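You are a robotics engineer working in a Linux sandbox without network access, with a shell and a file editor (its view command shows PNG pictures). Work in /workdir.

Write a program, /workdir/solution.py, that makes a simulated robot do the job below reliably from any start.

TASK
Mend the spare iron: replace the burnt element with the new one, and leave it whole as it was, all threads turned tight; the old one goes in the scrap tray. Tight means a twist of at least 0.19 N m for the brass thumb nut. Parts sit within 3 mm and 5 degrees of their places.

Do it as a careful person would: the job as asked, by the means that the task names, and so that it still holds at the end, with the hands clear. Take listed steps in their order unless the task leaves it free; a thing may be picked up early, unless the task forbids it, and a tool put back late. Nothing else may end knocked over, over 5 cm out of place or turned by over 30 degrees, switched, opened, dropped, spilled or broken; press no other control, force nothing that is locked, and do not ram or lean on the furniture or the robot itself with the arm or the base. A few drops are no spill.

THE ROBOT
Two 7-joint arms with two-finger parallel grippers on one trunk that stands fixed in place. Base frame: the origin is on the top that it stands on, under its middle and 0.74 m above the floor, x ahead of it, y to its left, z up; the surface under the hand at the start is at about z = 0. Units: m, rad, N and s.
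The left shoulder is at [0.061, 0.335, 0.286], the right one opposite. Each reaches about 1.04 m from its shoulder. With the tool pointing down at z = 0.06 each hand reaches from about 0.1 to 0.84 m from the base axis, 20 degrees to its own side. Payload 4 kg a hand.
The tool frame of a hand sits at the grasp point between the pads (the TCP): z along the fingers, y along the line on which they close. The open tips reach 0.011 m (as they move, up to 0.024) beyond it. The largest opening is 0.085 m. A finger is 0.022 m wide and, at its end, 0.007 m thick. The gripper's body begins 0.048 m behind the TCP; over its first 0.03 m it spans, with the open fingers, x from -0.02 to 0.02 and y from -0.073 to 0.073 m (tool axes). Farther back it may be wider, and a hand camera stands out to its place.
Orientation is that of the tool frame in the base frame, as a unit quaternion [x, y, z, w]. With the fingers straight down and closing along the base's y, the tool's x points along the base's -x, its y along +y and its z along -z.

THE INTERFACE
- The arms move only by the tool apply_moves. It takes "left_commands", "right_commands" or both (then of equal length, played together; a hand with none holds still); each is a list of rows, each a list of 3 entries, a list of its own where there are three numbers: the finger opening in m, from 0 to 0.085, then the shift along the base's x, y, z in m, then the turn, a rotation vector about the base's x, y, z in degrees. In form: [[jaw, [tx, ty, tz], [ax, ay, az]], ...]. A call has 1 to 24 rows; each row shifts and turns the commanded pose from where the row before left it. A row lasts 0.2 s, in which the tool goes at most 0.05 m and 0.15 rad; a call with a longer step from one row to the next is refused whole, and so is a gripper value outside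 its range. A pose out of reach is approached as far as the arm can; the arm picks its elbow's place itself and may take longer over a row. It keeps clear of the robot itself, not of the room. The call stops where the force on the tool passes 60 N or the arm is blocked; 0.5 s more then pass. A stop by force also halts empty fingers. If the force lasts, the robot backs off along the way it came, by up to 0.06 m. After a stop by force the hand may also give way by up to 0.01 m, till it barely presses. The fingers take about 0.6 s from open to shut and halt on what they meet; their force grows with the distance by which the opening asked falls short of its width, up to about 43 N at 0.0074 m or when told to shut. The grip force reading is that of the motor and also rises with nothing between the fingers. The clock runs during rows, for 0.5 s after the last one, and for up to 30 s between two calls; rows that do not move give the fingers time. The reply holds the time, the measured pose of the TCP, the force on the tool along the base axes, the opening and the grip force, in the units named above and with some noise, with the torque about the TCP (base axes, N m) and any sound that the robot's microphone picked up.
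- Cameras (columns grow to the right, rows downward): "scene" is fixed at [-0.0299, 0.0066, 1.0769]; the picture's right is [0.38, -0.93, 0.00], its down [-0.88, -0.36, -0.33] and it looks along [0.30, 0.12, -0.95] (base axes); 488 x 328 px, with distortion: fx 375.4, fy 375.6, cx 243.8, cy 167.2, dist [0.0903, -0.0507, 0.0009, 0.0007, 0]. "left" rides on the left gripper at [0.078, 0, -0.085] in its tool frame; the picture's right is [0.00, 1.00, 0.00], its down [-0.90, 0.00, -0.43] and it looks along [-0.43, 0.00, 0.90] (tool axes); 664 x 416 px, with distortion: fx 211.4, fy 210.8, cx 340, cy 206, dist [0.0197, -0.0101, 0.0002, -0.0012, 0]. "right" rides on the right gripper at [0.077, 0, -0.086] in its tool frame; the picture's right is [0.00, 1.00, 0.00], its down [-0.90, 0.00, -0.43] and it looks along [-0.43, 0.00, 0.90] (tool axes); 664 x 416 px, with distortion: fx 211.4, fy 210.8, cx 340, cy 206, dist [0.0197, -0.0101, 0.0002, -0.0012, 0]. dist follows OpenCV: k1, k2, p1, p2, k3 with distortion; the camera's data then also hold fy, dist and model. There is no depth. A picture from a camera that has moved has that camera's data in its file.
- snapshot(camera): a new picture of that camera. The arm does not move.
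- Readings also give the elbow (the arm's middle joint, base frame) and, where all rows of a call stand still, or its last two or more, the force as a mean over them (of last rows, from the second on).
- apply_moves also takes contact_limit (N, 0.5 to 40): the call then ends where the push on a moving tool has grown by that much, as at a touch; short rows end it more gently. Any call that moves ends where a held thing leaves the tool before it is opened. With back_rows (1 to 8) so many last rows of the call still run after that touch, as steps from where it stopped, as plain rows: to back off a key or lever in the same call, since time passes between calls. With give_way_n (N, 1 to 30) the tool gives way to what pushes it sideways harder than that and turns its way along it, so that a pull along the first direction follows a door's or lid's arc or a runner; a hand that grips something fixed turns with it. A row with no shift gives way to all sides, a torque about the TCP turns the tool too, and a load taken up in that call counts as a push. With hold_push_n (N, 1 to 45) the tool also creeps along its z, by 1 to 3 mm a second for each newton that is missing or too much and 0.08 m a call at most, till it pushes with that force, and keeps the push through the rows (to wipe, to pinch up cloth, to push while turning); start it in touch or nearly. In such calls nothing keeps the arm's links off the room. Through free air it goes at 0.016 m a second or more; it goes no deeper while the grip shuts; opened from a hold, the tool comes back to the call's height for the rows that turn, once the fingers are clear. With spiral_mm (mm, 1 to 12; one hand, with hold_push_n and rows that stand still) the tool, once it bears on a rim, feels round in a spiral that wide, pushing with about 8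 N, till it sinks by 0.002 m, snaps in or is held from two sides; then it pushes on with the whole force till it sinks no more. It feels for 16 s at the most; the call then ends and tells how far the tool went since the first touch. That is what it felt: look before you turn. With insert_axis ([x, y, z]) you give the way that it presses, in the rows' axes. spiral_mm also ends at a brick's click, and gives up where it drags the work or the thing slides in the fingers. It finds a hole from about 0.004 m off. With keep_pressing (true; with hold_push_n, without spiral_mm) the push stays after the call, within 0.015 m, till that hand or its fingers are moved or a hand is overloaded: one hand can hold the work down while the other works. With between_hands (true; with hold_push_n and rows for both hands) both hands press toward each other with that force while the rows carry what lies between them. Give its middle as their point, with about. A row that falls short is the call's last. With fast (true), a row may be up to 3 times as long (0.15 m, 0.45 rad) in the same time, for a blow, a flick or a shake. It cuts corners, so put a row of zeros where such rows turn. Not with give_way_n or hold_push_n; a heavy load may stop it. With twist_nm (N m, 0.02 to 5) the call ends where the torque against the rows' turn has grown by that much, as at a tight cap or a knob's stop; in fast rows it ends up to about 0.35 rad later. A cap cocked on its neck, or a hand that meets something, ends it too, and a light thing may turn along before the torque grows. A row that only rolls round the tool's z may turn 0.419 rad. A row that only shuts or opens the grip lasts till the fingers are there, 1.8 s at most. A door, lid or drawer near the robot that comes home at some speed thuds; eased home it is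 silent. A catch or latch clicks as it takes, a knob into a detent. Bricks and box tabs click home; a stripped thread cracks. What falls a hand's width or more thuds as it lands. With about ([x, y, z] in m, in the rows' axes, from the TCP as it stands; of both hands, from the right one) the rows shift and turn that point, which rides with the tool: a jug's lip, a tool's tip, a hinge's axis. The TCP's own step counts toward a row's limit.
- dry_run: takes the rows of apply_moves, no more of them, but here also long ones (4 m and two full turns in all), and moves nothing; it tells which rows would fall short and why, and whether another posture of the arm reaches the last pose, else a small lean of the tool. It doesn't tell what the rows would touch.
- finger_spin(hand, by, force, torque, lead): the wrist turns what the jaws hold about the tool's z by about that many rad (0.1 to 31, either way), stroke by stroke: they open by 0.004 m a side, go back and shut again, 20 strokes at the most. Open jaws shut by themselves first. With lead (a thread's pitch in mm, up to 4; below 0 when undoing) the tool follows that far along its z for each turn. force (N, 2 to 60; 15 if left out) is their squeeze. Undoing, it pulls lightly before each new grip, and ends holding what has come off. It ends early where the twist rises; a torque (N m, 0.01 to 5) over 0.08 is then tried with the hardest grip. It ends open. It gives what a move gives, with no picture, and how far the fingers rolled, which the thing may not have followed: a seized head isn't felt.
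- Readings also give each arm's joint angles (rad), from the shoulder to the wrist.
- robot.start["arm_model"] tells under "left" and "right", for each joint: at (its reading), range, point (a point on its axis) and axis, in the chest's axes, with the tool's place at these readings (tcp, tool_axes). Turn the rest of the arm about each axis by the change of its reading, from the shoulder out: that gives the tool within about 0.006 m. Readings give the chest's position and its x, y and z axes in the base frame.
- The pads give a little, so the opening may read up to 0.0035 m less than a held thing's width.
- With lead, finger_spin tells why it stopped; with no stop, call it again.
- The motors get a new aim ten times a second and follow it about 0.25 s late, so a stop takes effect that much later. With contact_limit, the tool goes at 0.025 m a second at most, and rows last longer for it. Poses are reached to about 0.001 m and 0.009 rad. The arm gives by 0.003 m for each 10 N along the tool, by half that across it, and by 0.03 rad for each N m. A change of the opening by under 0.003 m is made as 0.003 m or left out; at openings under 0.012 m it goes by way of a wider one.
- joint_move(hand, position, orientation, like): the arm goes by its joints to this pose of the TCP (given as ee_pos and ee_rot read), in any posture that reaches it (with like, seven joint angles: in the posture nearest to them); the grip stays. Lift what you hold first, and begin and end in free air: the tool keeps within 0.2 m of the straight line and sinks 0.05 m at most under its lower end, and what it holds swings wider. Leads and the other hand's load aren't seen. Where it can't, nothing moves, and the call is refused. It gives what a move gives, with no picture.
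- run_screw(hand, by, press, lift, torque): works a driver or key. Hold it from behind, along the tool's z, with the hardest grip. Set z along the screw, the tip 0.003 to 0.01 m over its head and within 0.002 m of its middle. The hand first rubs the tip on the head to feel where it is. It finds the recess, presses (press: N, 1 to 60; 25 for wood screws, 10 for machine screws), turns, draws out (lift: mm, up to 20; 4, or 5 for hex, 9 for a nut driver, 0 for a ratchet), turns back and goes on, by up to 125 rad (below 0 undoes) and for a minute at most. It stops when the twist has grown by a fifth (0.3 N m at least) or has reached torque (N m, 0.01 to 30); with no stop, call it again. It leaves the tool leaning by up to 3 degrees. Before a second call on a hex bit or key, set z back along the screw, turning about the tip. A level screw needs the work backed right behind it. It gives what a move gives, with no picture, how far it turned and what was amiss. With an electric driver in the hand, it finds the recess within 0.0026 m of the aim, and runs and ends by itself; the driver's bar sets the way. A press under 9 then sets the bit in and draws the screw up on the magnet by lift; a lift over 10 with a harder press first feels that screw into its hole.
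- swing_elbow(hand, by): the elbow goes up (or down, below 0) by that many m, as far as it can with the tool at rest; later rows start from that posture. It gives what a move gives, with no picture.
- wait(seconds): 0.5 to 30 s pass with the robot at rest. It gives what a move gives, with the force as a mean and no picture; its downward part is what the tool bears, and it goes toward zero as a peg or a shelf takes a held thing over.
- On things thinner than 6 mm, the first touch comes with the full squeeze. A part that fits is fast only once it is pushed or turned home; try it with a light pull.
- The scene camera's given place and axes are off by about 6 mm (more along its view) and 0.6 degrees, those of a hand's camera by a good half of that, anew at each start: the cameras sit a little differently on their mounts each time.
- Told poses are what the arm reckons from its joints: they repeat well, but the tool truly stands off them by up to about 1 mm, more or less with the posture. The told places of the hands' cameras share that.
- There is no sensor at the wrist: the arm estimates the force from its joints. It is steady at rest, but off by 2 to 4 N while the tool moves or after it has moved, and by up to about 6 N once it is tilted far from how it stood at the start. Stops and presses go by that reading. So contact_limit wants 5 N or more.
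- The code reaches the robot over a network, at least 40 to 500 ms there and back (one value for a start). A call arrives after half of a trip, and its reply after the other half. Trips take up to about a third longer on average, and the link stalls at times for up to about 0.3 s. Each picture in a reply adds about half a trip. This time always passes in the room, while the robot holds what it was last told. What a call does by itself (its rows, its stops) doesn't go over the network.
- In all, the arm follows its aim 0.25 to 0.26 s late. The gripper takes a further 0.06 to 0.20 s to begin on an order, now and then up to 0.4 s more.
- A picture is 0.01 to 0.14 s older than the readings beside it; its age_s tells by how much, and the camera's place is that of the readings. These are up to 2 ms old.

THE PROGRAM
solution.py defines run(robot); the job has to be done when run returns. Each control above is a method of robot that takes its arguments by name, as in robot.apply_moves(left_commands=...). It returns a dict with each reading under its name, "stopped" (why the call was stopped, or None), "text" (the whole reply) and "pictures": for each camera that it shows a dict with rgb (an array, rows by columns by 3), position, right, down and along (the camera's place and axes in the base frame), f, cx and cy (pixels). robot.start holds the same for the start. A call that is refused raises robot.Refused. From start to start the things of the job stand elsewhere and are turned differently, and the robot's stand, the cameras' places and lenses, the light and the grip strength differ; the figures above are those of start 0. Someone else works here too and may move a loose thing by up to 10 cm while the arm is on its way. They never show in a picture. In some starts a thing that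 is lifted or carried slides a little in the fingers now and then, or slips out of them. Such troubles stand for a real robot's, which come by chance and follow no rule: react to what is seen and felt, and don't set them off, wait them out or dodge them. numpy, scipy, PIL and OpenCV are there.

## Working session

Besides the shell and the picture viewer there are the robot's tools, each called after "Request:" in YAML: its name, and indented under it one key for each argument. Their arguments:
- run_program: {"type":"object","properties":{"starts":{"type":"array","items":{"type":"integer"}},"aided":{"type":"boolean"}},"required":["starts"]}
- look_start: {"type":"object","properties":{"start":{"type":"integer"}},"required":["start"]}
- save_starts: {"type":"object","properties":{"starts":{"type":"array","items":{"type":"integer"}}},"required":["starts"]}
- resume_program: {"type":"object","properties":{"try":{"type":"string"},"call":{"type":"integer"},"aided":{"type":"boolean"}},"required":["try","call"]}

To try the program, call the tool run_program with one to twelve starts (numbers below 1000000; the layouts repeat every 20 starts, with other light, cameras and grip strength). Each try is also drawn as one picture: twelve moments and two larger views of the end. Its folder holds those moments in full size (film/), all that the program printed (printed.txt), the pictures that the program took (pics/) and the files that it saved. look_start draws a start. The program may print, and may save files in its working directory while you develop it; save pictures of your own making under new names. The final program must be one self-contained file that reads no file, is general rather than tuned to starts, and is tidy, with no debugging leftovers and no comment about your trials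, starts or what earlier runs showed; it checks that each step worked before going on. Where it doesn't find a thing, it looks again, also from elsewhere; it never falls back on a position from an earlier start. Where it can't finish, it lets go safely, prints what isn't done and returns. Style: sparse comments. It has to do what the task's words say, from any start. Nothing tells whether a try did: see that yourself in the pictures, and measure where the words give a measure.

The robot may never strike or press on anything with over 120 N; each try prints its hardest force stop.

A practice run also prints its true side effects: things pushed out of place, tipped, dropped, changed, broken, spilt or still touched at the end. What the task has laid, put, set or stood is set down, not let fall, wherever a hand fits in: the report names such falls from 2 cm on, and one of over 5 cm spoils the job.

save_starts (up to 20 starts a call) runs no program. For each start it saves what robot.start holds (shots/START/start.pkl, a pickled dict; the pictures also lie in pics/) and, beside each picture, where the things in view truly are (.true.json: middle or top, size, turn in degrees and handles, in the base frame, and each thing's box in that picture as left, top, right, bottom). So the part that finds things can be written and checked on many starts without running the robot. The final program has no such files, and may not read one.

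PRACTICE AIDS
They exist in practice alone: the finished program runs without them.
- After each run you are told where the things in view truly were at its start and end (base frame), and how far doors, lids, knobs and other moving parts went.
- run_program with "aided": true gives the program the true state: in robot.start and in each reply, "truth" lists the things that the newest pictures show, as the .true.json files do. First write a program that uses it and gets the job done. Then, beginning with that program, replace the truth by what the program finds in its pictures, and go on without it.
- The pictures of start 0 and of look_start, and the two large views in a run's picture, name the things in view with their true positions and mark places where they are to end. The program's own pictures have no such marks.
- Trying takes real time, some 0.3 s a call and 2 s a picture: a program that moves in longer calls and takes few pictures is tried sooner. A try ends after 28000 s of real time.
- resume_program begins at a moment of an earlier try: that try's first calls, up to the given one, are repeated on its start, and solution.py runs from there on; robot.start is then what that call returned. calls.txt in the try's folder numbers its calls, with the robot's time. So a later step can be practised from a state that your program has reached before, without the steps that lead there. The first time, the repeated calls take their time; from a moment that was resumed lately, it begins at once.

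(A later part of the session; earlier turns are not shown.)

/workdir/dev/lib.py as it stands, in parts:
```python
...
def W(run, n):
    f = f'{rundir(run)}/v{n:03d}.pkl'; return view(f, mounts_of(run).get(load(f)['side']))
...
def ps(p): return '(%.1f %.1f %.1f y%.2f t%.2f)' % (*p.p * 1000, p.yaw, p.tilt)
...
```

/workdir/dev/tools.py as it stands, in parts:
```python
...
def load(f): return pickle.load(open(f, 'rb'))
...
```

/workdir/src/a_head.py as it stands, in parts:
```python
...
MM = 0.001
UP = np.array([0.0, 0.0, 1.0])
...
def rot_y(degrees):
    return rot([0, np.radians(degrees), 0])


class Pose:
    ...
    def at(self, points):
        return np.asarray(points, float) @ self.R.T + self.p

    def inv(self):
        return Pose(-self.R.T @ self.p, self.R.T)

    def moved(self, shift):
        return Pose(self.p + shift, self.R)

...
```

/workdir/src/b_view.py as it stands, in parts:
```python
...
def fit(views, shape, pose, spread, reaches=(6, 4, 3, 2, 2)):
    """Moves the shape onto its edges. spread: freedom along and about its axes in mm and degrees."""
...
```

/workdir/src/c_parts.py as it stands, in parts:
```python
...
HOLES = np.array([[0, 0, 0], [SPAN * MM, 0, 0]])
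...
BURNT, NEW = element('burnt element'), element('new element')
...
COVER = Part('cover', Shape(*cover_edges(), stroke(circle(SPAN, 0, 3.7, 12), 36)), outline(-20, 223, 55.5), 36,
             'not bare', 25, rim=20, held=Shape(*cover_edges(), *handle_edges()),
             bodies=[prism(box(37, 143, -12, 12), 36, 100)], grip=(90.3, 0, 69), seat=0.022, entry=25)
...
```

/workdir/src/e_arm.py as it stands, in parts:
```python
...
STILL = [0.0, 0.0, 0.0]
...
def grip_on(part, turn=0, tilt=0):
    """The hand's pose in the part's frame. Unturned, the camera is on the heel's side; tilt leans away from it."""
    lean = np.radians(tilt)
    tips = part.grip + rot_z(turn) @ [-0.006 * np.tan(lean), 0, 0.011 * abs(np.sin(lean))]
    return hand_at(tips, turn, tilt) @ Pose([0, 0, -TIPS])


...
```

View /workdir/v/a.png

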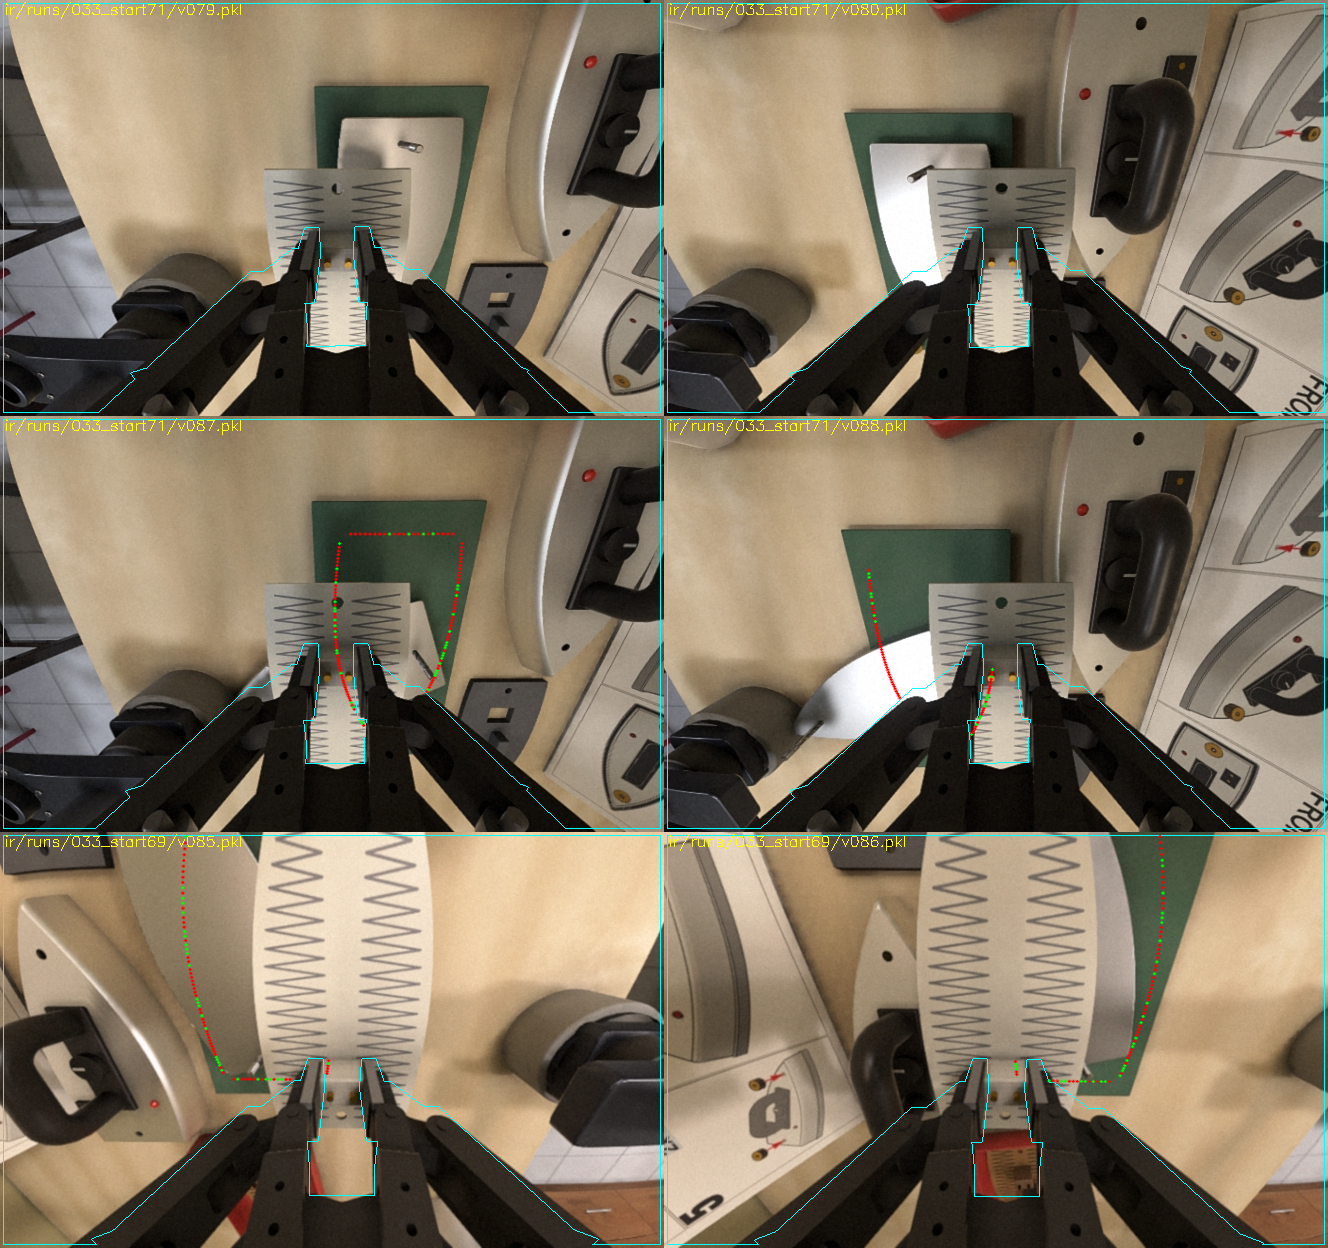

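```bash
cd /workdir; cp solution.py dev/sol_033.py; cat > solution.py <<'E'
import numpy as np
def show(tag, r):
    print(tag, r.get('time'), r['stopped'] if 'stopped' in r else '', r['left_ee_pos'], r['left_ee_rot'], r['left_grip_width'], r['left_wrist_force'], np.degrees(r['left_joint angles']).round(1), r['left_elbow'])
    print('   ', [l for l in r.get('text', '').split('\n') if l and not l.startswith(('left_', 'right_', 'chest', 'time', 'pictures', 'truth'))])
def run(robot):
    try: show('start', robot.start)
    except Exception as e: print(e, list(robot.start))
    show('wait', robot.wait(seconds=0.5))
    show('wait', robot.wait(seconds=1))
    robot.snapshot(camera='left')
E
ls runs/033_start71/film; cat runs/033_start71/printed.txt | head -20
```

```text
00_0s.png
01_46s.png
02_81s.png
03_117s.png
04_175s.png
05_220s.png
06_310s.png
07_388s.png
08_538s.png
09_746s.png
10_828s.png
11_953s.png
injected drop of heel nut (229.5 172.6 116.6 y26.13 t0.14)
Trying to take the heel nut off: the heel nut slipped.
injected drop of nose nut (179.9 -55.7 85.4 y-180.00 t0.17)
Trying to take the nose nut off: the nose nut slipped.
Trying to fit the new element: the left arm was stopped: it fell short.
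Trying to fit the new element: the soleplate is not where it was.
Trying to fit the new element: the soleplate is not where it was.
Trying to fit the new element: the soleplate is not where it was.
Trying to fit the new element: the soleplate is not where it was.
Trying to fit the new element: the soleplate is not where it was.
Trying to fit the new element: the soleplate is not where it was.
step 6 FAILED t 937.1 calls 534
Not done: fit the new element; fit the pressure plate; fit the cover; screw the heel nut on tight; screw the nose nut on tight
```

Request:
resume_program:
  try: "033_start71"
  call: 328
  aided: true

```text
start 71: the program ran to its end; ended at 595 s after 3 calls; force stops 0; side effects: mend element is still touched; picture: runs/034_start71/film.png
truly, at the start (base frame, m): new element middle [0.26, -0.255, 0.012], turned -108.0 degrees; iron cover middle [0.23, 0.072, 0.072], turned -90.0 degrees; brass thumb nut middle [0.23, 0.173, 0.064], turned -90.0 degrees; brass thumb nut middle [0.23, -0.008, 0.064], turned -90.0 degrees; scrap tray top [0.277, 0.432, 0.004], turned -74.0 degrees; scrap tray middle [0.277, 0.432, 0.014], turned -74.0 degrees; iron leaflet middle [0.573, 0.081, 0.133], turned -92.0 degrees; soleplate middle [0.23, 0.072, 0.038], turned -90.0 degrees; rubber service mat middle [0.23, 0.07, 0.005], turned -90.0 degrees
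truly, at the end (base frame, m): new element middle [0.238, 0.074, 0.086], turned -86.0 degrees; pressure plate middle [0.376, -0.077, 0.013], turned -90.0 degrees; iron cover middle [0.391, 0.172, 0.05], turned -90.0 degrees; brass thumb nut middle [0.28, -0.056, 0.016], turned -5.0 degrees; brass thumb nut middle [0.181, -0.055, 0.016], turned -178.0 degrees; burnt element middle [0.276, 0.432, 0.016], turned -73.0 degrees; soleplate middle [0.228, 0.07, 0.038], turned -92.0 degrees; rubber service mat middle [0.23, 0.07, 0.005], turned -90.0 degrees; striped t-shirt middle [0.168, -0.661, 0.032], its own corners (two of the hem, then the upper outer ends) [[0.089, -0.665, 0.001], [0.161, -0.657, 0.001], [0.217, -0.759, 0.001], [0.113, -0.584, 0.001]], the middle of its top edge [0.252, -0.683, 0.005], 20% lying open; scrap tray middle [0.277, 0.432, 0.014], turned -74.0 degrees; iron leaflet middle [0.573, 0.081, 0.133], turned -92.0 degrees
start 591.7 None [0.2338, 0.1351, 0.1164] [0.69, 0.722, 0.037, -0.026] 0.0244 [9.2, 3.8, 0.0] [  78.8   16.8   32.4  133.2   -8.3   36.  -133. ] [0.091, 0.208, 0.6878]
    ["left joints allow a turn about the tool's z of: [6.283, -1.571]"]
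wait 592.8 None [0.2334, 0.1349, 0.1163] [0.691, 0.721, 0.036, -0.027] 0.0244 [8.5, 3.5, -0.4] [  78.6   16.9   32.2  133.2   -8.5   36.1 -132.6] [0.091, 0.208, 0.6878]
    []
wait 594.4 None [0.2333, 0.135, 0.116] [0.692, 0.72, 0.036, -0.027] 0.0244 [8.1, 3.5, -0.5] [  78.5   16.8   32.1  133.2   -8.5   36.1 -132.5] [0.0912, 0.209, 0.6881]
    []
```

```bash
cd /workdir; ls runs/034_start71/pics; cat src/c_parts.py
```

```text
375_left.json
375_left.png


# ---------------------------------------------------------------- the parts
# Their sizes are in mm from the heel hole, x toward the nose, z up from the underside.

SPAN = 181
HOLES = np.array([[0, 0, 0], [SPAN * MM, 0, 0]])
TRAY_FLOOR, MAT_TOP, SOLE_TOP, SHANK_TOP, THREAD_TOP, STUD_TOP = 0.004, 0.009, 0.0202, 0.053, 0.063, 0.067


def half_width(x, heel, tip, half):
    widest = heel + 0.3 * (tip - heel)
    back = np.clip(widest - x, 0, None) / (widest - heel)
    front = np.clip(x - widest, 0, None) / (tip - widest)
    return half * (1 - 0.1 * back ** 2 - front ** 2.2)


def outline(heel, tip, half, cut=0):
    x = np.linspace(heel, tip - cut, 41)
    y = half_width(x, heel, tip, half)
    return list(zip(x, -y))[:-1] + list(zip(x, y))[::-1]


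def sheet(z, radius):
    return [stroke(outline(-12, 210, 47.5), z, step=4, side=1)] + [
        stroke(circle(x, 0, radius, 12), z, side=1) for x in (0, SPAN)]


def wires():
    k = np.arange(20)
    x = -5.07 + 4.01 * k
    y = np.where(k % 2, 7.7, half_width(x, -12, 210, 47.5) - 4.3)
    return [stroke(list(zip(x[run], side * y[run])), 3, step=5, closed=False, line=True, trim=0.25)
            for side in (1, -1) for run in (slice(7), slice(15, None))]


def pins():
    return [stroke(circle(37.6, y, 2.1, 12), 23.5, sign=1) for y in (-6, 6)]


def raised(corners, low, high, closed=True):
    return [stroke(corners, z, step=2, closed=closed, sign=1, side=side, trim=0.1)
            for z, side in ((low, -1), (high, 1))]


def rod(a, b, radius, sign=0):
    return [stroke(ends, 0, step=2, closed=False, sign=sign, radius=radius) for ends in ((a, b), (b, a))]


def cover_edges():
    top, bevel = outline(-12.4, 212, 47.5), outline(-16, 215, 51.1)
    return [stroke(top[12:-12], 36, step=4, closed=False, side=1), stroke([top[-1], top[0]], 36, closed=False),
            stroke(bevel[-14:] + bevel[:14], 31.5, step=4, closed=False, side=1),
            *raised(box(18.9, 47, 21.9, 42), 36, 38.6),
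            *raised([(48, 16), (37, 16), (37, -16), (48, -16)], 36, 39, closed=False),
            stroke(circle(43, -33, 4.1, 12), 36), stroke(circle(0, 0, 3.7, 12), 36),
            *(stroke(circle(x, 32, 1.8, 6), 39.5, sign=-1) for x in (26, 40))]


def handle_edges():
    """The handle's outline as the hand that holds it sees it."""
    bend = np.array([122.5, 0, 80])
    ways = [0.01 * np.array([np.cos(a), np.sin(a), 0]) for a in np.radians(np.arange(15, 166, 15))]
    return rod((68, 0, 85), (82, 0, 85), 12.1, 1) + [
        stroke([bend - way, bend + way], 0, closed=False, sign=1, radius=12.1) for way in ways]


def prism(corners, low, high):
    return np.array([(x, y, z) for z in (low, high) for x, y in corners]) * MM


class Part:
    """What a thing looks like and how it is held.

    Its patches, at the height face, pass the test named by colour, and a rim round them does not.
    The fingers take its last body, their tips ending at grip. On the iron its underside rests at seat,
    and the studs enter its holes at entry.
    """

    def __init__(self, name, shape, footprint, top, colour, face, patches=None, rim=10, held=None, bodies=(),
                 grip=(0, 0, 0), seat=0.0, entry=0):
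        self.name, self.shape, self.held = name, shape, held or shape
        self.bodies = [prism(footprint, 0, top), *bodies]
        self.footprint = self.bodies[0][:len(footprint)]
        self.middle = (self.footprint.max(0) + self.footprint.min(0)) / 2
        self.border = stroke(footprint, 0, step=6)[0][::2]
        self.spots = np.vstack([self.border, (self.border[::2] + self.middle) / 2, self.footprint[len(footprint) // 2]])
        self.radius = np.linalg.norm(self.footprint - self.middle, axis=1).max()
        self.colour, self.face, self.rim = colour, face * MM, rim * MM
        self.patches = [np.array([(x, y, 0) for x, y in patch]) * MM for patch in patches or [footprint]]
        self.grip, self.seat, self.entry = np.array(grip) * MM, seat, entry * MM

    def at(self, pose, swell=0.0):
        return [pose.at(body + swell * unit(body - body.mean(0))) for body in self.bodies]

    def girth(self, grip):
        """How wide the fingers find it in this grip."""
        return np.ptp(self.bodies[-1] @ grip.R[:, 1])


def frame(x, y, width, low, high):
    """Four bars along the inside of a rectangle."""
    bars = (-x, x, y - width, y), (x - width, x, -y, y)
    return [prism(side * np.array(box(*bar)), low, high) for bar in bars for side in (1, -1)]


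def element(name):
    return Part(name, Shape(*sheet(3, 3.75), *wires(), *pins()), outline(-12, 210, 47.5), 3, 'not bare', 3,
                rim=20, bodies=[prism(box(28, 46, -12, 12), 3, 25)], grip=(37, 0, 5), seat=SOLE_TOP)


def nut(name):
    """A knurled head on a narrow collar."""
    rim, hole = circle(0, 0, 12.15, 32), circle(0, 0, 3.3, 20)
    shape = Shape(stroke(rim, 14, up=1, slant=0.25), stroke(hole, 14, sign=1, up=1, slant=0.3),
                  stroke(rim, 4, up=-1, slant=0.25), stroke(hole, 0, sign=-1, up=-1, slant=0.3),
                  *rod((0, 0, 4), (0, 0, 14), 12.15), stroke(circle(0, 0, 7), 0, side=-1, up=-1.3),
                  *(stroke(circle(0, 0, 12.15, 20), z, side=-1) for z in (4, 14)))
    return Part(name, shape, circle(0, 0, 12.15), 14, 'brass', 12, grip=(0, 0, 4), seat=0.057)


MAT = Part('mat', Shape(stroke(box(-150, 150, -75, 75), 8.2, step=5, sign=1, side=1), green=True),
           box(-150, 150, -75, 75), 9, 'green', 8.2, rim=15,
           patches=[box(-150, -126, -75, 75), box(126, 150, -75, 75), box(-150, 150, -75, -58), box(-150, 150, 58, 75)])
TRAY = Part('scrap tray', Shape(stroke(box(-135, 135, -72.5, 72.5), 28, step=5, side=1, trim=0.08)),
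            box(-135, 135, -72.5, 72.5), 4, 'red', 24, rim=15, bodies=frame(135, 72.5, 5, 0, 28))
SOLE = Shape(stroke(outline(-21.1, 226.8, 56.9, 6)[1:-1], 0, step=4, closed=False, side=1),
             stroke([(-21.1, 45), (-21.1, -45)], 0, step=4, closed=False, side=1))
SOLE_BODIES = [prism(outline(-21.1, 226.8, 56.9), -11, 0), *(prism(circle(x, 0, 4), 0, 47) for x in (0, SPAN))]
MAT_RIM = frame(152, 77, 4, 5, 9)
WINDOW = box(25.3, 48.3, -14, 14)
COVER_BAR = prism(box(40, 140, -13, 13), 65, 98)
BLOCK = Shape(stroke([(30, -12), (46.3, -12), (46.3, 12), (30, 12)], 22, step=2, closed=False, trim=0.1), *pins())
BURNT, NEW = element('burnt element'), element('new element')
PLATE = Part('pressure plate',
             Shape(*sheet(8, 4.1), stroke(WINDOW, 8, step=2, side=-1), stroke(WINDOW, 0, step=4, side=1)),
             outline(-12, 210, 47.5), 8, 'not bare', 8, rim=20, bodies=[prism(box(62, 114, -6, 6), 8, 26)],
             grip=(88, 0, 12), seat=SOLE_TOP + 0.003)
COVER = Part('cover', Shape(*cover_edges(), stroke(circle(SPAN, 0, 3.7, 12), 36)), outline(-20, 223, 55.5), 36,
             'not bare', 25, rim=20, held=Shape(*cover_edges(), *handle_edges()),
             bodies=[prism(box(37, 143, -12, 12), 36, 100)], grip=(90.3, 0, 69), seat=0.022, entry=25)
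NUTS = nut('heel nut'), nut('nose nut')
NUT_WIDTH, NUT_HEAD = 0.024, 0.009 * UP
NUT_BODIES = prism(circle(0, 0, 11.7), 4, 14), prism(circle(0, 0, 6.7), 0, 4)
```

View /workdir/runs/034_start71/film.png

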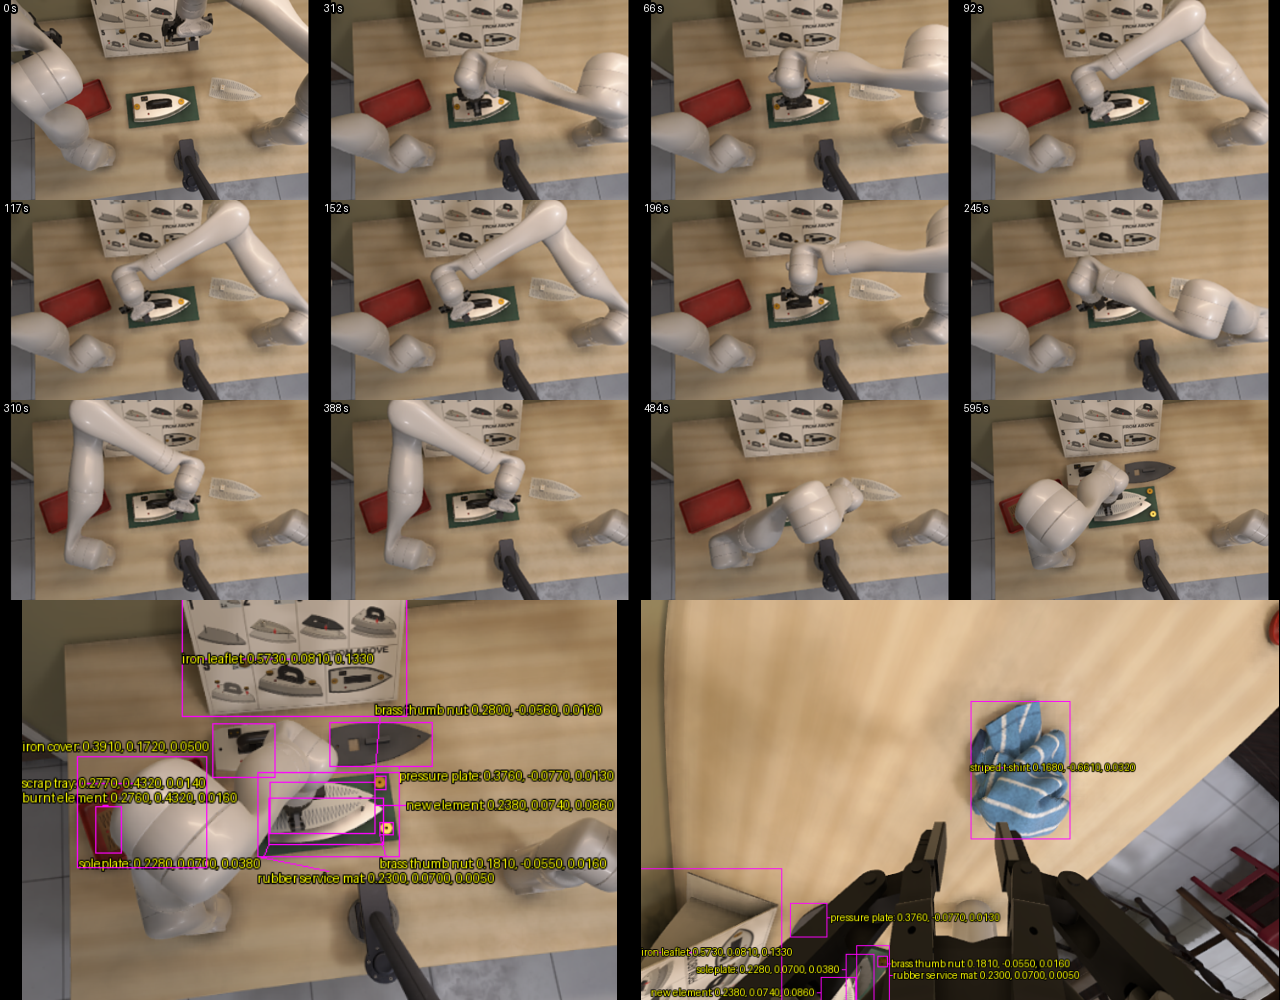

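```bash
cd /workdir; cat > dev/q2.py <<'E'
exec(open('/workdir/dev/lib.py').read())
def held(v, part, hold):
    spread = (3, 2, 2, 3 if part is COVER else 0.1, 3, 1)
    fits=[fit([v], part.held, (v.tool @ Pose(STILL, rot_y(tip)) @ hold).moved(-slide*MM*UP), spread, (4,3,2,2)) for slide in (0,4,8,12,16,20,-5) for tip in (0,-2,2,-4,4,-7,7,-10,10,-14,14)]
    return max(fits,key=lambda r:(r.met-.35)*r.shown)
for run,ns,hold in (('033_start71',(78,79,80,86,87,88),grip_on(NEW,0,-5).inv()),('033_start69',(78,),grip_on(NEW,0,5).inv())):
    for n in ns:
        v=W(run,n); r=held(v,NEW,hold); print(run,n,ps(v.tool),ps(r.pose),'%.2f %.2f'%(r.met,r.shown),'heel/nose z',(r.pose.at(HOLES)[:,2]*1e3).round(1), 'nominal', ((v.tool@hold).p[2]*1e3).round(1), [(t['centre'],t['tilt']) for t in v.truth if 'new el' in t['name'] and 'tilt' in t])
E
python dev/q2.py
```

```text
033_start71 78 (279.9 -197.3 70.0 y-107.75 t175.00) (293.0 -161.3 40.0 y-108.24 t1.29) 0.85 0.39 heel/nose z [40.  35.9] nominal 46.7 [([0.261, -0.256, 0.052], 0)]
033_start71 79 (176.3 113.1 115.0 y-89.60 t174.81) (176.8 152.1 88.2 y-89.73 t5.74) 0.98 0.39 heel/nose z [88.2 70.1] nominal 91.9 [([0.176, 0.052, 0.091], 5)]
033_start71 80 (295.3 134.2 115.7 y-89.60 t174.98) (296.4 173.8 89.4 y-89.52 t10.12) 0.93 0.44 heel/nose z [89.4 57.6] nominal 92.5 [([0.296, 0.073, 0.086], 8)]
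033_start71 86 (186.6 -178.8 70.3 y-7.23 t174.83) (148.4 -173.3 41.0 y-7.23 t2.30) 0.90 0.39 heel/nose z [41.  33.7] nominal 47.2 [([0.246, -0.186, 0.052], 0)]
033_start71 87 (177.7 112.6 114.6 y-89.92 t174.98) (178.8 152.1 85.4 y-89.84 t3.02) 0.82 0.39 heel/nose z [85.4 75.9] nominal 91.4 [([0.178, 0.053, 0.097], 0)]
033_start71 88 (297.0 134.5 114.6 y-89.92 t174.98) (298.2 174.0 85.4 y-89.90 t2.87) 0.82 0.39 heel/nose z [85.4 76.3] nominal 91.4 [([0.297, 0.075, 0.097], 0)]
033_start69 78 (274.2 -320.4 69.7 y-45.59 t174.87) (249.0 -295.4 40.2 y-45.36 t0.09) 0.92 0.53 heel/nose z [40.2 40.1] nominal 33.5 [([0.318, -0.365, 0.051], 0)]
```

```bash
cd /workdir; cat > dev/q3.py <<'E'
import glob,pickle,numpy as np,collections,sys
out=collections.defaultdict(list)
for run in sorted(glob.glob('runs/0[23]*_start*')):
    seq=collections.defaultdict(list)
    for f in sorted(glob.glob(run+'/v*.pkl')):
        d=pickle.load(open(f,'rb'))
        for t in d['truth'] or []:
            if 'tilt' not in t: continue
            n=t['name']; g={'new element':.024,'burnt element':.024,'pressure plate':.012,'iron cover':.024}.get(n)
            if g and abs(d['w']-g)<0.003 and np.hypot(*(np.array(t['centre'][:2])-d['p'][:2]))<0.075 and abs(d['p'][2]-t['centre'][2]-{'iron cover':.043,'pressure plate':.022}.get(n,.018))<0.025:
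                seq[n].append((int(f[-7:-4]),t['tilt'],round((d['p'][2]-t['centre'][2])*1e3)))
    for n,s in seq.items(): out[n].append((run[5:],s))
for n,rs in out.items():
    print(n,len(rs))
    for run,s in rs:
        if max(x[1] for x in s)>=3: print('   ',run,' '.join('%d:%d°/%d'%x for x in s)[:200])
E
python dev/q3.py
```

```text
iron cover 89
    026_start9 53:0°/43 59:5°/43 60:0°/44 66:1°/46 67:0°/46 120:0°/43 121:0°/42 122:1°/42 123:0°/42 124:0°/42 125:0°/42 126:0°/42 127:0°/42 128:0°/42
    027_start26 78:1°/43 84:19°/40 85:0°/43 126:0°/44 127:1°/43 128:1°/42 129:0°/44 130:0°/43 131:0°/43 132:0°/43 133:0°/44 134:0°/43
    027_start34 78:0°/44 84:12°/42 91:0°/43 92:0°/43 134:0°/44 135:0°/43 136:0°/44 137:0°/43 138:0°/44 139:0°/44 140:0°/43 141:0°/44 142:0°/43
    027_start37 39:1°/43 45:14°/42 46:0°/43 87:0°/44 93:14°/45
    027_start38 39:1°/43 45:5°/43 46:0°/44 125:0°/43 126:0°/43 127:1°/43 128:0°/43 129:0°/44 130:0°/43 131:0°/43 132:0°/43 133:0°/43
    033_start67 39:0°/59 45:21°/41 46:0°/43 101:0°/43 102:1°/46 103:1°/47 104:1°/47 105:0°/47 106:0°/46 107:0°/46 108:0°/47 109:0°/46
    033_start74 39:0°/43 45:11°/43 46:0°/43 103:0°/43 104:0°/44 105:0°/43 106:0°/44 107:0°/43 108:0°/44 109:0°/44 110:0°/44 111:0°/44
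pressure plate 87
    023_start9 62:0°/23 63:0°/24 64:0°/24 65:9°/25
    024_start12 44:0°/22 45:0°/22 46:0°/23 69:0°/23 70:0°/22 71:0°/23 72:0°/23 73:0°/23 74:0°/23 75:6°/21 80:0°/23 81:0°/23 82:0°/23 83:0°/24 84:0°/23 85:0°/23 86:0°/23 91:0°/23 92:0°/23 93:0°/24 94:0°/23 95:0°/23 96
    026_start2 44:0°/23 45:0°/23 46:0°/23 82:0°/24 88:18°/21 89:1°/24 90:1°/24 91:1°/23 92:1°/23 93:1°/23 94:1°/23 95:1°/23 96:1°/23
    026_start9 71:0°/24 72:0°/23 78:11°/24 79:0°/23 108:0°/24 109:0°/23 110:0°/24 111:0°/23 112:0°/23 113:0°/24 114:0°/24 115:0°/24 116:0°/23
    027_start20 44:0°/22 45:0°/22 46:0°/23 82:0°/23 88:11°/24 89:1°/23 90:0°/24 91:1°/23 92:1°/24 93:1°/24 94:1°/24 95:1°/24 96:3°/23 97:0°/24 98:0°/23
    027_start21 53:0°/25 54:0°/24 60:13°/24 67:6°/24 68:1°/23 91:0°/23 92:0°/23 93:0°/24 94:0°/24 95:0°/23 96:0°/23 97:0°/23 98:0°/23 99:0°/23
    027_start24 44:0°/23 50:0°/23 51:0°/23 57:15°/33 58:1°/34 90:0°/24 91:0°/23 92:0°/23 93:0°/23 94:0°/24 95:0°/23 96:0°/23 97:0°/24 98:0°/23
    027_start36 62:0°/24 63:0°/23 69:13°/23 70:1°/23 93:0°/23 94:0°/22 95:0°/23 96:0°/22 97:0°/23 98:0°/23 99:0°/23 100:0°/22 101:1°/22
    027_start39 84:0°/23 85:0°/23 86:0°/23 109:0°/25 110:0°/24 111:0°/24 112:0°/26 113:0°/25 114:0°/24 115:0°/24 116:0°/24 117:3°/24 118:0°/25 119:4°/24 120:0°/25 121:0°/25
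    029_start108 44:0°/22 45:0°/22 46:0°/22 77:0°/24 78:0°/23 79:0°/23 80:0°/24 81:0°/23 82:0°/23 83:0°/23 84:0°/23 85:4°/23 86:0°/23 87:0°/23
    031_start42 44:0°/24 45:0°/24 46:0°/24 74:0°/23 75:0°/22 76:0°/22 77:0°/22 78:0°/22 79:0°/23 80:3°/23 81:1°/22 82:1°/22 83:0°/23 84:0°/22
    033_start64 96:0°/23 97:0°/23 98:0°/23 121:0°/24 122:0°/24 123:0°/23 124:0°/23 125:0°/23 126:0°/24 127:0°/24 128:0°/24 129:3°/23 130:0°/23 131:0°/23
    033_start66 44:0°/23 45:0°/23 46:0°/24 71:0°/22 77:7°/24 83:21°/21 84:1°/23 85:1°/23 86:1°/23 87:1°/23 88:1°/23 89:1°/23 90:1°/23 91:1°/23
    033_start72 44:0°/23 45:0°/23 51:14°/24 61:0°/24 62:0°/25 85:0°/24 86:0°/24 87:0°/23 88:0°/24 89:0°/24 90:0°/24 91:0°/23 92:0°/24 93:0°/24
    033_start75 44:0°/24 45:0°/24 51:14°/24 52:1°/24 86:0°/23 87:0°/23 88:0°/23 89:0°/24 90:0°/23 91:0°/23 92:0°/23 93:0°/23 94:0°/23
new element 79
    023_start7 73:0°/17 74:1°/17 75:3°/21 76:3°/20 77:2°/20 78:2°/20
    025_start17 57:0°/17 58:0°/17 59:0°/17 60:0°/17 61:0°/17 62:2°/15 63:2°/15 64:3°/15 65:3°/14
    025_start18 57:0°/16 58:4°/22 59:4°/23 60:4°/23 61:3°/21 62:1°/19 63:1°/18 64:0°/18 65:0°/17
    025_start4 57:0°/18 58:2°/20 59:5°/24 60:5°/24 61:3°/21 62:2°/21 63:2°/20 64:1°/19 65:0°/18 66:0°/17 67:1°/17 68:1°/17 69:0°/17
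    025_start5 65:0°/17 66:3°/21 67:3°/20 68:3°/21 69:2°/20 70:1°/18 71:1°/18 72:0°/17 73:1°/17
    025_start6 57:0°/18 58:0°/18 59:0°/18 60:0°/18 61:1°/20 62:1°/19 63:1°/19 64:0°/18 65:2°/16 66:0°/18 67:3°/16 68:1°/17 69:1°/18
    026_start11 57:0°/18 68:0°/18 74:0°/19 81:7°/24 82:1°/18 83:0°/18 84:1°/19 85:0°/18 86:0°/18 87:0°/18 88:0°/18 89:0°/17
    027_start20 64:0°/17 70:10°/6 71:0°/16 72:0°/16 73:0°/16 74:0°/16 75:1°/16 76:1°/16 77:1°/16 78:1°/16
    027_start28 63:0°/18 69:0°/19 76:0°/19 77:0°/19 78:0°/18 79:0°/19 80:0°/19 81:0°/18 82:0°/18 83:2°/16 84:6°/12 85:3°/16 86:2°/16 87:1°/17 88:3°/14 89:1°/16 90:1°/16
    027_start34 110:0°/17 111:3°/21 112:3°/21 113:3°/20 114:2°/20 115:2°/20 116:2°/20 117:2°/19 118:2°/19
    029_start102 59:0°/19 60:0°/19 61:0°/18 62:0°/19 63:0°/18 64:0°/18 65:0°/17 66:2°/17 67:2°/16 68:2°/16 69:3°/15 70:3°/14 71:3°/15 72:3°/16 73:3°/15 74:3°/15 75:2°/16 76:3°/15 77:3°/14
    032_start54 57:0°/16 58:5°/22 59:5°/22 60:5°/22 61:2°/20 62:2°/20 63:2°/20 64:2°/19 65:2°/14 66:0°/16 67:2°/15 68:1°/16 69:2°/15 70:3°/14 75:0°/17 76:0°/16 77:0°/17 78:0°/17 79:0°/17 80:0°/17 81:0°/17 82:0°/17 83
    032_start57 61:0°/18 62:4°/24 63:4°/24 64:5°/24 65:0°/18 66:0°/19 67:0°/18 68:0°/18 69:0°/19
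    032_start60 57:0°/17 58:3°/21 59:4°/21 60:4°/21 61:3°/21 62:2°/19 63:2°/19 64:1°/18 65:0°/17 66:0°/17 67:0°/17 68:0°/18 69:0°/17 70:0°/17 71:0°/17
    032_start63 57:0°/17 58:0°/17 59:5°/23 60:4°/23 61:4°/22 62:4°/23 63:4°/23 64:3°/22 65:3°/22
    033_start71 78:0°/18 79:5°/24 80:8°/30 86:0°/18 87:0°/18 88:0°/18 89:2°/21 94:0°/19 95:0°/19 96:0°/19 97:0°/18 102:0°/18 103:0°/18 104:0°/18 105:2°/20 111:0°/17 112:0°/17 113:2°/20 114:2°/20 120:0°/18 121:0°/17 1
    033_start73 67:0°/19 73:12°/22 74:0°/17 75:0°/17 76:0°/17 77:0°/16 78:0°/17 79:0°/16 80:0°/17 81:0°/17
burnt element 84
    025_start14 51:0°/17 52:4°/22 53:4°/22
    025_start3 66:3°/27 67:4°/28 68:4°/28
    025_start5 59:0°/17 60:3°/22 61:3°/21
    026_start2 51:0°/17 58:3°/20 59:0°/18 60:0°/18
    026_start5 178:0°/17 187:17°/13 188:0°/15 189:1°/14
    026_start7 95:0°/18 96:4°/24 97:4°/23
    026_start9 84:0°/18 85:4°/23 86:4°/23
    027_start20 51:0°/18 58:35°/20 59:1°/19 60:1°/18
    027_start24 63:0°/20 70:3°/16 71:0°/19 72:0°/18
    027_start28 57:24°/24 58:0°/16 59:0°/16
    031_start44 51:0°/19 52:2°/22 53:3°/22
    031_start49 57:0°/18 58:3°/21 59:3°/20
    031_start51 58:0°/21 59:5°/25 60:4°/26
    032_start62 52:1°/23 53:4°/18 54:4°/19
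```

```bash
cd /workdir; sed -n 422,564p runs/033_start69/log.txt | grep -A7 "find_iron" | cut -c1-200; grep "sole" runs/033_start69/log.txt | grep settle | cut -c1-200; sed -n 1,75p src/d_find.py
```

```text
 372  803.3  find_iron 
 375  808.3    look 89 left (282.5 -82.1 200.2 y179.77 t179.59) w 0.0851 F [-1.1  2.2 -2. ]
 375  808.3    settle [v89] sole (269.6 40.8 20.2 y-90.26 t0.00) d [-20.5 -12.6   0. ] [-0.    0.   -0.24] met 0.60 vis 0.56
 375  808.3    settle [v89] mat (281.7 -81.6 -0.2 y89.97 t0.01) d [ 0.1 -0.1 -0.2] [ 0.01 -0.01 -0.06] met 0.98 vis 0.67
 375  808.3    settle [v89] mat (281.6 -59.2 -0.4 y89.97 t0.01) d [  1.9 -13.   -0.4] [-0.01 -0.    0.18] met 0.47 vis 0.67
 375  808.3    settle [v89] mat (277.5 -59.3 -3.1 y88.62 t4.65) d [ 1.9 -9.  -3.1] [-4.13 -2.15 -1.08] met 0.48 vis 0.67
 375  808.3  plan new element [(269.6 40.8 20.2 y-90.26 t0.00)] [0 180] range(-20, 31, 5) -> [left (37.0 0.0 29.0 y180.00 t180.00) (269.6 40.8 20.2 y-90.26 t0.00) True]
 375  808.3  take left new element (37.0 0.0 29.0 y180.00 t180.00)
--
 405  861.9  find_iron 
 408  867.9    look 97 left (269.7 -60.7 199.9 y-179.77 t179.53) w 0.0851 F [-0.7  0.5 -1.1]
 408  867.9    settle [v97] sole (268.3 41.6 20.2 y-90.08 t0.00) d [-0.8 -1.3  0. ] [-0.    0.    0.17] met 0.59 vis 0.60
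 408  867.9    settle [v97] mat (281.3 -81.7 0.1 y89.94 t0.02) d [-0.1  0.4  0.1] [ 0.02 -0.01 -0.03] met 0.77 vis 1.00
 408  867.9    settle [v97] mat (281.3 -81.7 0.1 y89.95 t0.02) d [-0.9 -0.5  0.1] [ 0.02 -0.   -0.2 ] met 0.77 vis 1.00
 408  867.9  plan new element [(268.3 41.6 20.2 y-90.08 t0.00)] [0 180] range(-20, 31, 5) -> [left (37.0 0.0 29.0 y180.00 t180.00) (268.3 41.6 20.2 y-90.08 t0.00) True]
 408  867.9  take left new element (37.0 0.0 29.0 y180.00 t180.00)
 411  876.6    !! swing_elbow {'hand': 'left', 'by': 0.016327580053479007} 
--
 438  918.9  find_iron 
 441  924.1    look 105 left (268.4 -60.7 199.3 y179.66 t179.51) w 0.0851 F [ 2.4  1.5 -0.1]
 441  924.1    settle [v105] sole (268.5 41.6 20.2 y-90.16 t0.00) d [0.  0.2 0. ] [ 0.   -0.   -0.08] met 0.56 vis 0.60
 441  924.1    settle [v105] mat (281.6 -81.7 0.1 y89.98 t0.02) d [-0.  -0.3  0.1] [ 0.02 -0.01  0.04] met 0.76 vis 1.00
 441  924.1    settle [v105] mat (329.2 -114.6 0.0 y105.27 t0.00) d [0. 0. 0.] [0. 0. 0.] met 0.00 vis 0.00
 441  924.1  plan new element [(284.1 0.9 20.2 y-74.76 t0.00)] [0 180] range(-20, 31, 5) -> [left (37.0 0.0 29.0 y180.00 t180.00) (284.1 0.9 20.2 y-74.76 t0.00) True]
 441  924.1  take left new element (37.0 0.0 29.0 y180.00 t180.00)
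 444  932.8    !! swing_elbow {'hand': 'left', 'by': 0.01649568621404962} 
 359  780.5    settle [v85 v86] sole (283.0 18.5 19.4 y-90.30 t0.00) d [ 1.7  0.7 -0.8] [ 0.   -0.   -0.28] met 0.41 vis 0.38
 375  808.3    settle [v89] sole (269.6 40.8 20.2 y-90.26 t0.00) d [-20.5 -12.6   0. ] [-0.    0.   -0.24] met 0.60 vis 0.56
 392  839.3    settle [v93 v94] sole (269.7 38.7 19.2 y-89.60 t0.02) d [ 2.1  0.1 -1. ] [-0.02 -0.01  0.66] met 0.54 vis 0.39
 408  867.9    settle [v97] sole (268.3 41.6 20.2 y-90.08 t0.00) d [-0.8 -1.3  0. ] [-0.    0.    0.17] met 0.59 vis 0.60
 425  896.3    settle [v101 v102] sole (270.0 38.4 20.1 y-89.25 t0.02) d [ 3.2  1.7 -0.1] [-0.02 -0.    0.84] met 0.49 vis 0.38
 441  924.1    settle [v105] sole (268.5 41.6 20.2 y-90.16 t0.00) d [0.  0.2 0. ] [ 0.   -0.   -0.08] met 0.56 vis 0.60
 458  953.3    settle [v109 v110] sole (283.9 1.1 20.6 y-74.70 t0.02) d [-0.2 -0.2  0.4] [-0.02  0.02  0.06] met 0.90 vis 0.39
 493 1013.6    settle [v121 v122] sole (284.0 1.9 19.5 y-74.47 t0.02) d [-0.8  0.3 -0.7] [ 0.01 -0.01  0.23] met 0.97 vis 0.43
 525 1054.1    settle [v133 v134] sole (283.9 1.9 19.6 y-74.47 t0.03) d [-0.1 -0.1 -0.6] [ 0.   -0.03  0.  ] met 0.97 vis 0.34


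# ---------------------------------------------------------------- finding things

FLAT = (4, 4, 0.01, 0.01, 0.01, 3)
LEVEL = (4, 4, 1, 0.15, 0.15, 3)
UPRIGHT = (3, 3, 2, 0.01, 0.01, 0.01)
RESTING = (3, 3, 0.5, 0.01, 0.01, 0.01)
PINCHED = (2, 2, 2, 0.5, 0.5, 0.01)
LOOSE = (6, 6, 6, 6, 6, 6)
FALLEN = (4, 4, 4, 7, 3, 2)
TUMBLED = (2, 2, 2, 12, 12, 0.01)
CHANCE = np.random.default_rng(0)


def disc(radius):
    return cv2.getStructuringElement(cv2.MORPH_ELLIPSE, (2 * round(radius) + 1,) * 2)


def colour_tests(view, image):
    """How well each spot of a map passes each test, from 0 to 1; colours are taken against the table's."""
    def channels(rgb):
        r, g, b = np.moveaxis(np.log(rgb.clip(0) + np.float32(12)), -1, 0)
        return r - g, g - b, g

    def above(value, limit, blur):
        return np.clip((value - limit) / blur / 2 + 0.5, 0, 1)

    red, yellow, bright = channels(view.rgb[view.mask > 0][::7])
    wooden = (red > 0) & (red < 0.35) & (yellow > 0.08) & (yellow < 0.55) & (bright > np.percentile(bright, 35))
    table = [np.median(c[wooden]) for c in (red, yellow, bright)] if wooden.sum() > 50 else (0.15, 0.25, 5.2)
    red, yellow, bright = (c - t for c, t in zip(channels(cv2.GaussianBlur(image, (0, 0), 0.7)), table))
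    warm = above(red + yellow, -0.1, 0.08) * above(-red, -0.16, 0.04) * above(-yellow, -0.27, 0.05)
    bare = warm * above(bright, -0.9, 0.1)
    green = above(-red, 0.23, 0.06)
    return {'green': green, 'red': above(red, 0.4, 0.1),
            'brass': above(yellow, 0.25, 0.1) * above(-red, -0.35, 0.1), 'scorched': above(red, 0.01, 0.1),
            'bare': bare, 'not bare': (1 - bare) * (1 - green)}


@functools.lru_cache(4)
def brass_in(view):
    return colour_tests(view, view.rgb.astype(np.float32))['brass']


def nut_overlap(views, pose):
    """How nearly a nut in this pose and a patch of brass coincide in the pictures, from 0 to 1."""
    shares = []
    for view in views:
        brass, inside = brass_in(view), view.mask - view.without(pose.at(body) for body in NUT_BODIES).mask
        around = (cv2.dilate(inside, disc(6)) - inside) & view.mask
        shares.append(brass[inside > 0].sum() / (np.count_nonzero(inside) + brass[around > 0].sum() + 1))
    return np.mean(shares)


def colour_map(views, test, z, middle, reach, step):
    """The test's outcome over the plane at height z, from -1 to 1, and the map's points. Near views count most."""
    total, count = 0, 1e-6
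    for view in views:
        image, shown, points = view.from_above(z, middle, reach, step)
        distance = np.linalg.norm(points - view.camera.p, axis=2)
        weight = shown * (distance < 0.75) / distance ** 3
        total, count = total + weight * (2 * colour_tests(view, image)[test] - 1), count + weight
    return (total / count).astype(np.float32), points


def stencil(part, yaw, step):
    """Weights for a map: positive over the part's patches, negative round them."""
    half = int((part.radius + part.rim) / step) + 2
    inside = np.zeros((2 * half + 1,) * 2, np.uint8)
    for patch in part.patches:
        corners = ((patch - part.middle) @ rot_z(yaw).T)[:, :2] / step + half
        cv2.fillPoly(inside, [(corners * 16).round().astype(np.int32)], 1, shift=4)
    rim = (cv2.distanceTransform(1 - inside, cv2.DIST_L2, 3) < part.rim / step) & (inside == 0)
    return (inside / inside.sum() - rim / rim.sum()).astype(np.float32) / 2
```

```bash
cd /workdir; for r in 027 031 032 033; do grep -h "settle \[v[0-9]* v[0-9]*\] sole" runs/${r}_*/log.txt | sed 's/.*met //' | cut -d' ' -f1 | sort -n | head -12 | tr '\n' ' '; echo; done; echo single; grep -h "settle \[v[0-9]*\] sole" runs/0[23]*/log.txt | sed 's/.*met //' | cut -d' ' -f1 | sort -n | tr '\n' ' '; echo; grep -A3 -h "find_iron" runs/0[23]*/log.txt | grep "\] cover" | sed 's/.*met //' | cut -d' ' -f1 | sort -n | tr '\n' ' '; sed -n 75,190p src/d_find.py
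```

```text
0.94 0.96 0.97 0.98 0.99 0.99 1.00 1.00 1.00 1.00 1.00 1.00 
0.94 0.97 0.97 0.98 0.98 0.98 0.99 0.99 0.99 1.00 1.00 1.00 
0.94 0.97 0.97 0.97 0.97 0.97 0.99 0.99 0.99 0.99 0.99 1.00 
0.33 0.39 0.40 0.41 0.41 0.41 0.49 0.54 0.54 0.90 0.95 0.97 
single
0.51 0.52 0.55 0.56 0.58 0.59 0.60 0.62 0.66 0.68 0.86 0.90 0.93 0.96 0.96 0.96 0.97 0.97 0.97 0.97 0.97 0.97 0.97 0.97 0.97 0.97 0.97 0.97 0.98 0.98 0.98 0.98 0.98 0.98 
0.63 0.70 0.71 0.71 0.72 0.72 0.74 0.74 0.74 0.74 0.75 0.75 0.76 0.76 0.76 0.77 0.77 0.78 0.78 0.78 0.79 0.79 0.80 0.80 0.81 0.82 0.83     return (inside / inside.sum() - rim / rim.sum()).astype(np.float32) / 2


def candidates(views, part, z, middle, reach, yaws):
    """Poses within reach of middle where the colours suit the part, the likeliest first."""
    step = 0.003 if part.radius > 0.05 else 0.0015
    evidence, points = colour_map(views, part.colour, z + part.face, middle, reach + part.radius + part.rim, step)
    within = np.linalg.norm(points[..., :2] - middle[:2], axis=2) <= reach
    peaks = []
    for yaw in yaws:
        score = cv2.filter2D(evidence, -1, stencil(part, yaw, step), borderType=cv2.BORDER_CONSTANT) * within
        tops = np.argwhere((score > 0.15) & (score == cv2.dilate(score, np.ones((11, 11), np.uint8))))
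        peaks += [(score[r, c], points[r, c], yaw) for r, c in tops]
    kept = []
    for score, point, yaw in sorted(peaks, key=lambda peak: -peak[0]):
        if all(np.linalg.norm(point - p) > 0.02 or abs(wrap(yaw - a)) > 25 for _, p, a in kept):
            kept.append((score, point, yaw))
            if len(kept) == 6:
                break
    return [(Pose([*point[:2], z], yaw=yaw) @ Pose(-part.middle), score) for score, point, yaw in kept]


def settle(views, shape, pose, spread, nudge=0.004):
    """Fits from the pose, then from poses round the best fit while that helps."""
    middle = shape.points.mean(0)
    best = fit(views, shape, pose, spread)
    for _ in range(4):
        before = best
        for x, y, yaw in ((2, 0, 0), (-2, 0, 0), (0, 1, 0), (0, -1, 0), (0, 0, 3), (0, 0, -3), (1, 0, 0), (-1, 0, 0)):
            if best.met > 0.8:
                return best
            if abs(yaw) > 10 * spread[5]:
                continue
            start = pose @ Pose(middle + nudge * np.array([x, y, 0]), yaw=yaw) @ Pose(-middle)
            other = fit(views, shape, start, spread)
            if other.met > best.met + 0.03:
                best = other
        if best is before:
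            break
        pose = best.pose if max(spread[3:5]) < 1 else Pose(best.pose.p, pose.R)
    return best


def edge_distances(view):
    """For each of eight directions, how many pixels each spot is from an edge that runs that way."""
    image = cv2.GaussianBlur(view.rgb, (0, 0), 0.9)
    dx, dy = (cv2.Sobel(image, cv2.CV_32F, *order) for order in ((1, 0), (0, 1)))
    across = np.arctan2((2 * dx * dy).sum(2), (dx * dx - dy * dy).sum(2)) / 2
    edges = cv2.Canny(image, 14, 28, L2gradient=True) > 0
    return np.array([cv2.distanceTransform(np.uint8(~edges | (abs(np.cos(across - way)) > 0.3)), cv2.DIST_L2, 3)
                     for way in np.arange(8) * np.pi / 8])


def likeness(view, distances, shape, places, turns, tolerance):
    """How well the shape meets the picture's edges in each of many poses."""
    every = len(shape.points) // 110 + 1
    points, tangents, facing = (field[::every] @ turns.inv().as_matrix()
                                for field in (shape.points, shape.tangents, shape.facing))
    sight = view.camera.p - places[:, None] - points
    points += places[:, None] + shape.radius[::every, None] * unit(np.cross(tangents, sight))
    uv = view.project(points)
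    du, dv = np.moveaxis(view.project(points + 1e-3 * tangents) - uv, -1, 0)
    u, v = np.moveaxis(uv.round().astype(int).clip(0, np.subtract(view.mask.shape[::-1], 1)), -1, 0)
    off = distances[np.round(np.arctan2(dv, du) * 8 / np.pi).astype(int) % 8, v, u]
    seen = (view.mask[v, u] > 0) & ((sight * facing).sum(2) >= 0)
    return (seen * (np.exp(-(off / tolerance) ** 2) - 0.3)).sum(1)


def rummage(views, shape, places, turns, spread, bonus=lambda places, turns: 0):
    """Breeds many guessed poses into a few that meet the pictures' edges, and fits these. Returns the fits."""
    def scores(tolerance):
        parts = [slice(k, k + 2000) for k in range(0, len(places), 2000)]
        return bonus(places, turns) + sum(
            np.concatenate([likeness(view, edges, shape, places[k], turns[k], tolerance) for k in parts])
            for view, edges in zip(views, distances))

    distances, middle = [edge_distances(view) for view in views], shape.points.mean(0)
    best = np.argsort(-scores(4))
    for parents, scale in ((250, 1), (125, 0.7), (60, 0.5), (30, 0.3), (15, 0.2)):
        brood = 3000 // parents
        noise = CHANCE.normal(size=(parents, brood, 6)) * spread * scale
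        noise[:, 0] = 0
        index, noise = np.repeat(best[:parents], brood), noise.reshape(-1, 6)
        middles = places[index] + turns[index].apply(middle + noise[:, :3] * MM)
        turns = turns[index] * Rotation.from_rotvec(noise[:, 3:], degrees=True)
        places = middles - turns.apply(middle)
        score = scores(1 + 2 * scale).reshape(parents, brood)
        best = (score.argmax(1) + brood * np.arange(parents))[np.argsort(-score.max(1))]
    return [fit(views, shape, Pose(places[k], turns[k].as_matrix()), spread, (3, 2, 2)) for k in best]


def calibrate(views, mat):
    """Works out how a hand's camera sits on its mount from several views of the mat."""
    spread = np.array([0.005] * 3 + [0.008] * 3 + [0.01, 0.01, 0.0004, 0.001, 0.001, 0.05, 0.2])
    x = np.zeros(13)

    def placed(x):
        for view in views:
            view.set_mount(x[:6])
        return Pose(mat.p + x[6:9], rot(x[9:12]) @ mat.R)

    for reach in (20, 14, 10, 6, 4, 3, 2, 2):
        pose = placed(x)
        traces = [trace(view, MAT.shape, pose, reach) for view in views]
        weight = np.concatenate([t[3] for t in traces])

        def residuals(change):
            trial = placed(x + change)
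            miss = [misses(view, MAT.shape, trial, t) for view, t in zip(views, traces)]
            return np.concatenate(miss) + x[12] + change[12], 4 * weight

        x = x + solve(residuals, 13, (x, spread), reach / 4)
    met = np.sum((abs(residuals(np.zeros(13))[0]) < 0.5) & (weight > 0.3))
    return x[:6], placed(x).level(0), met
```

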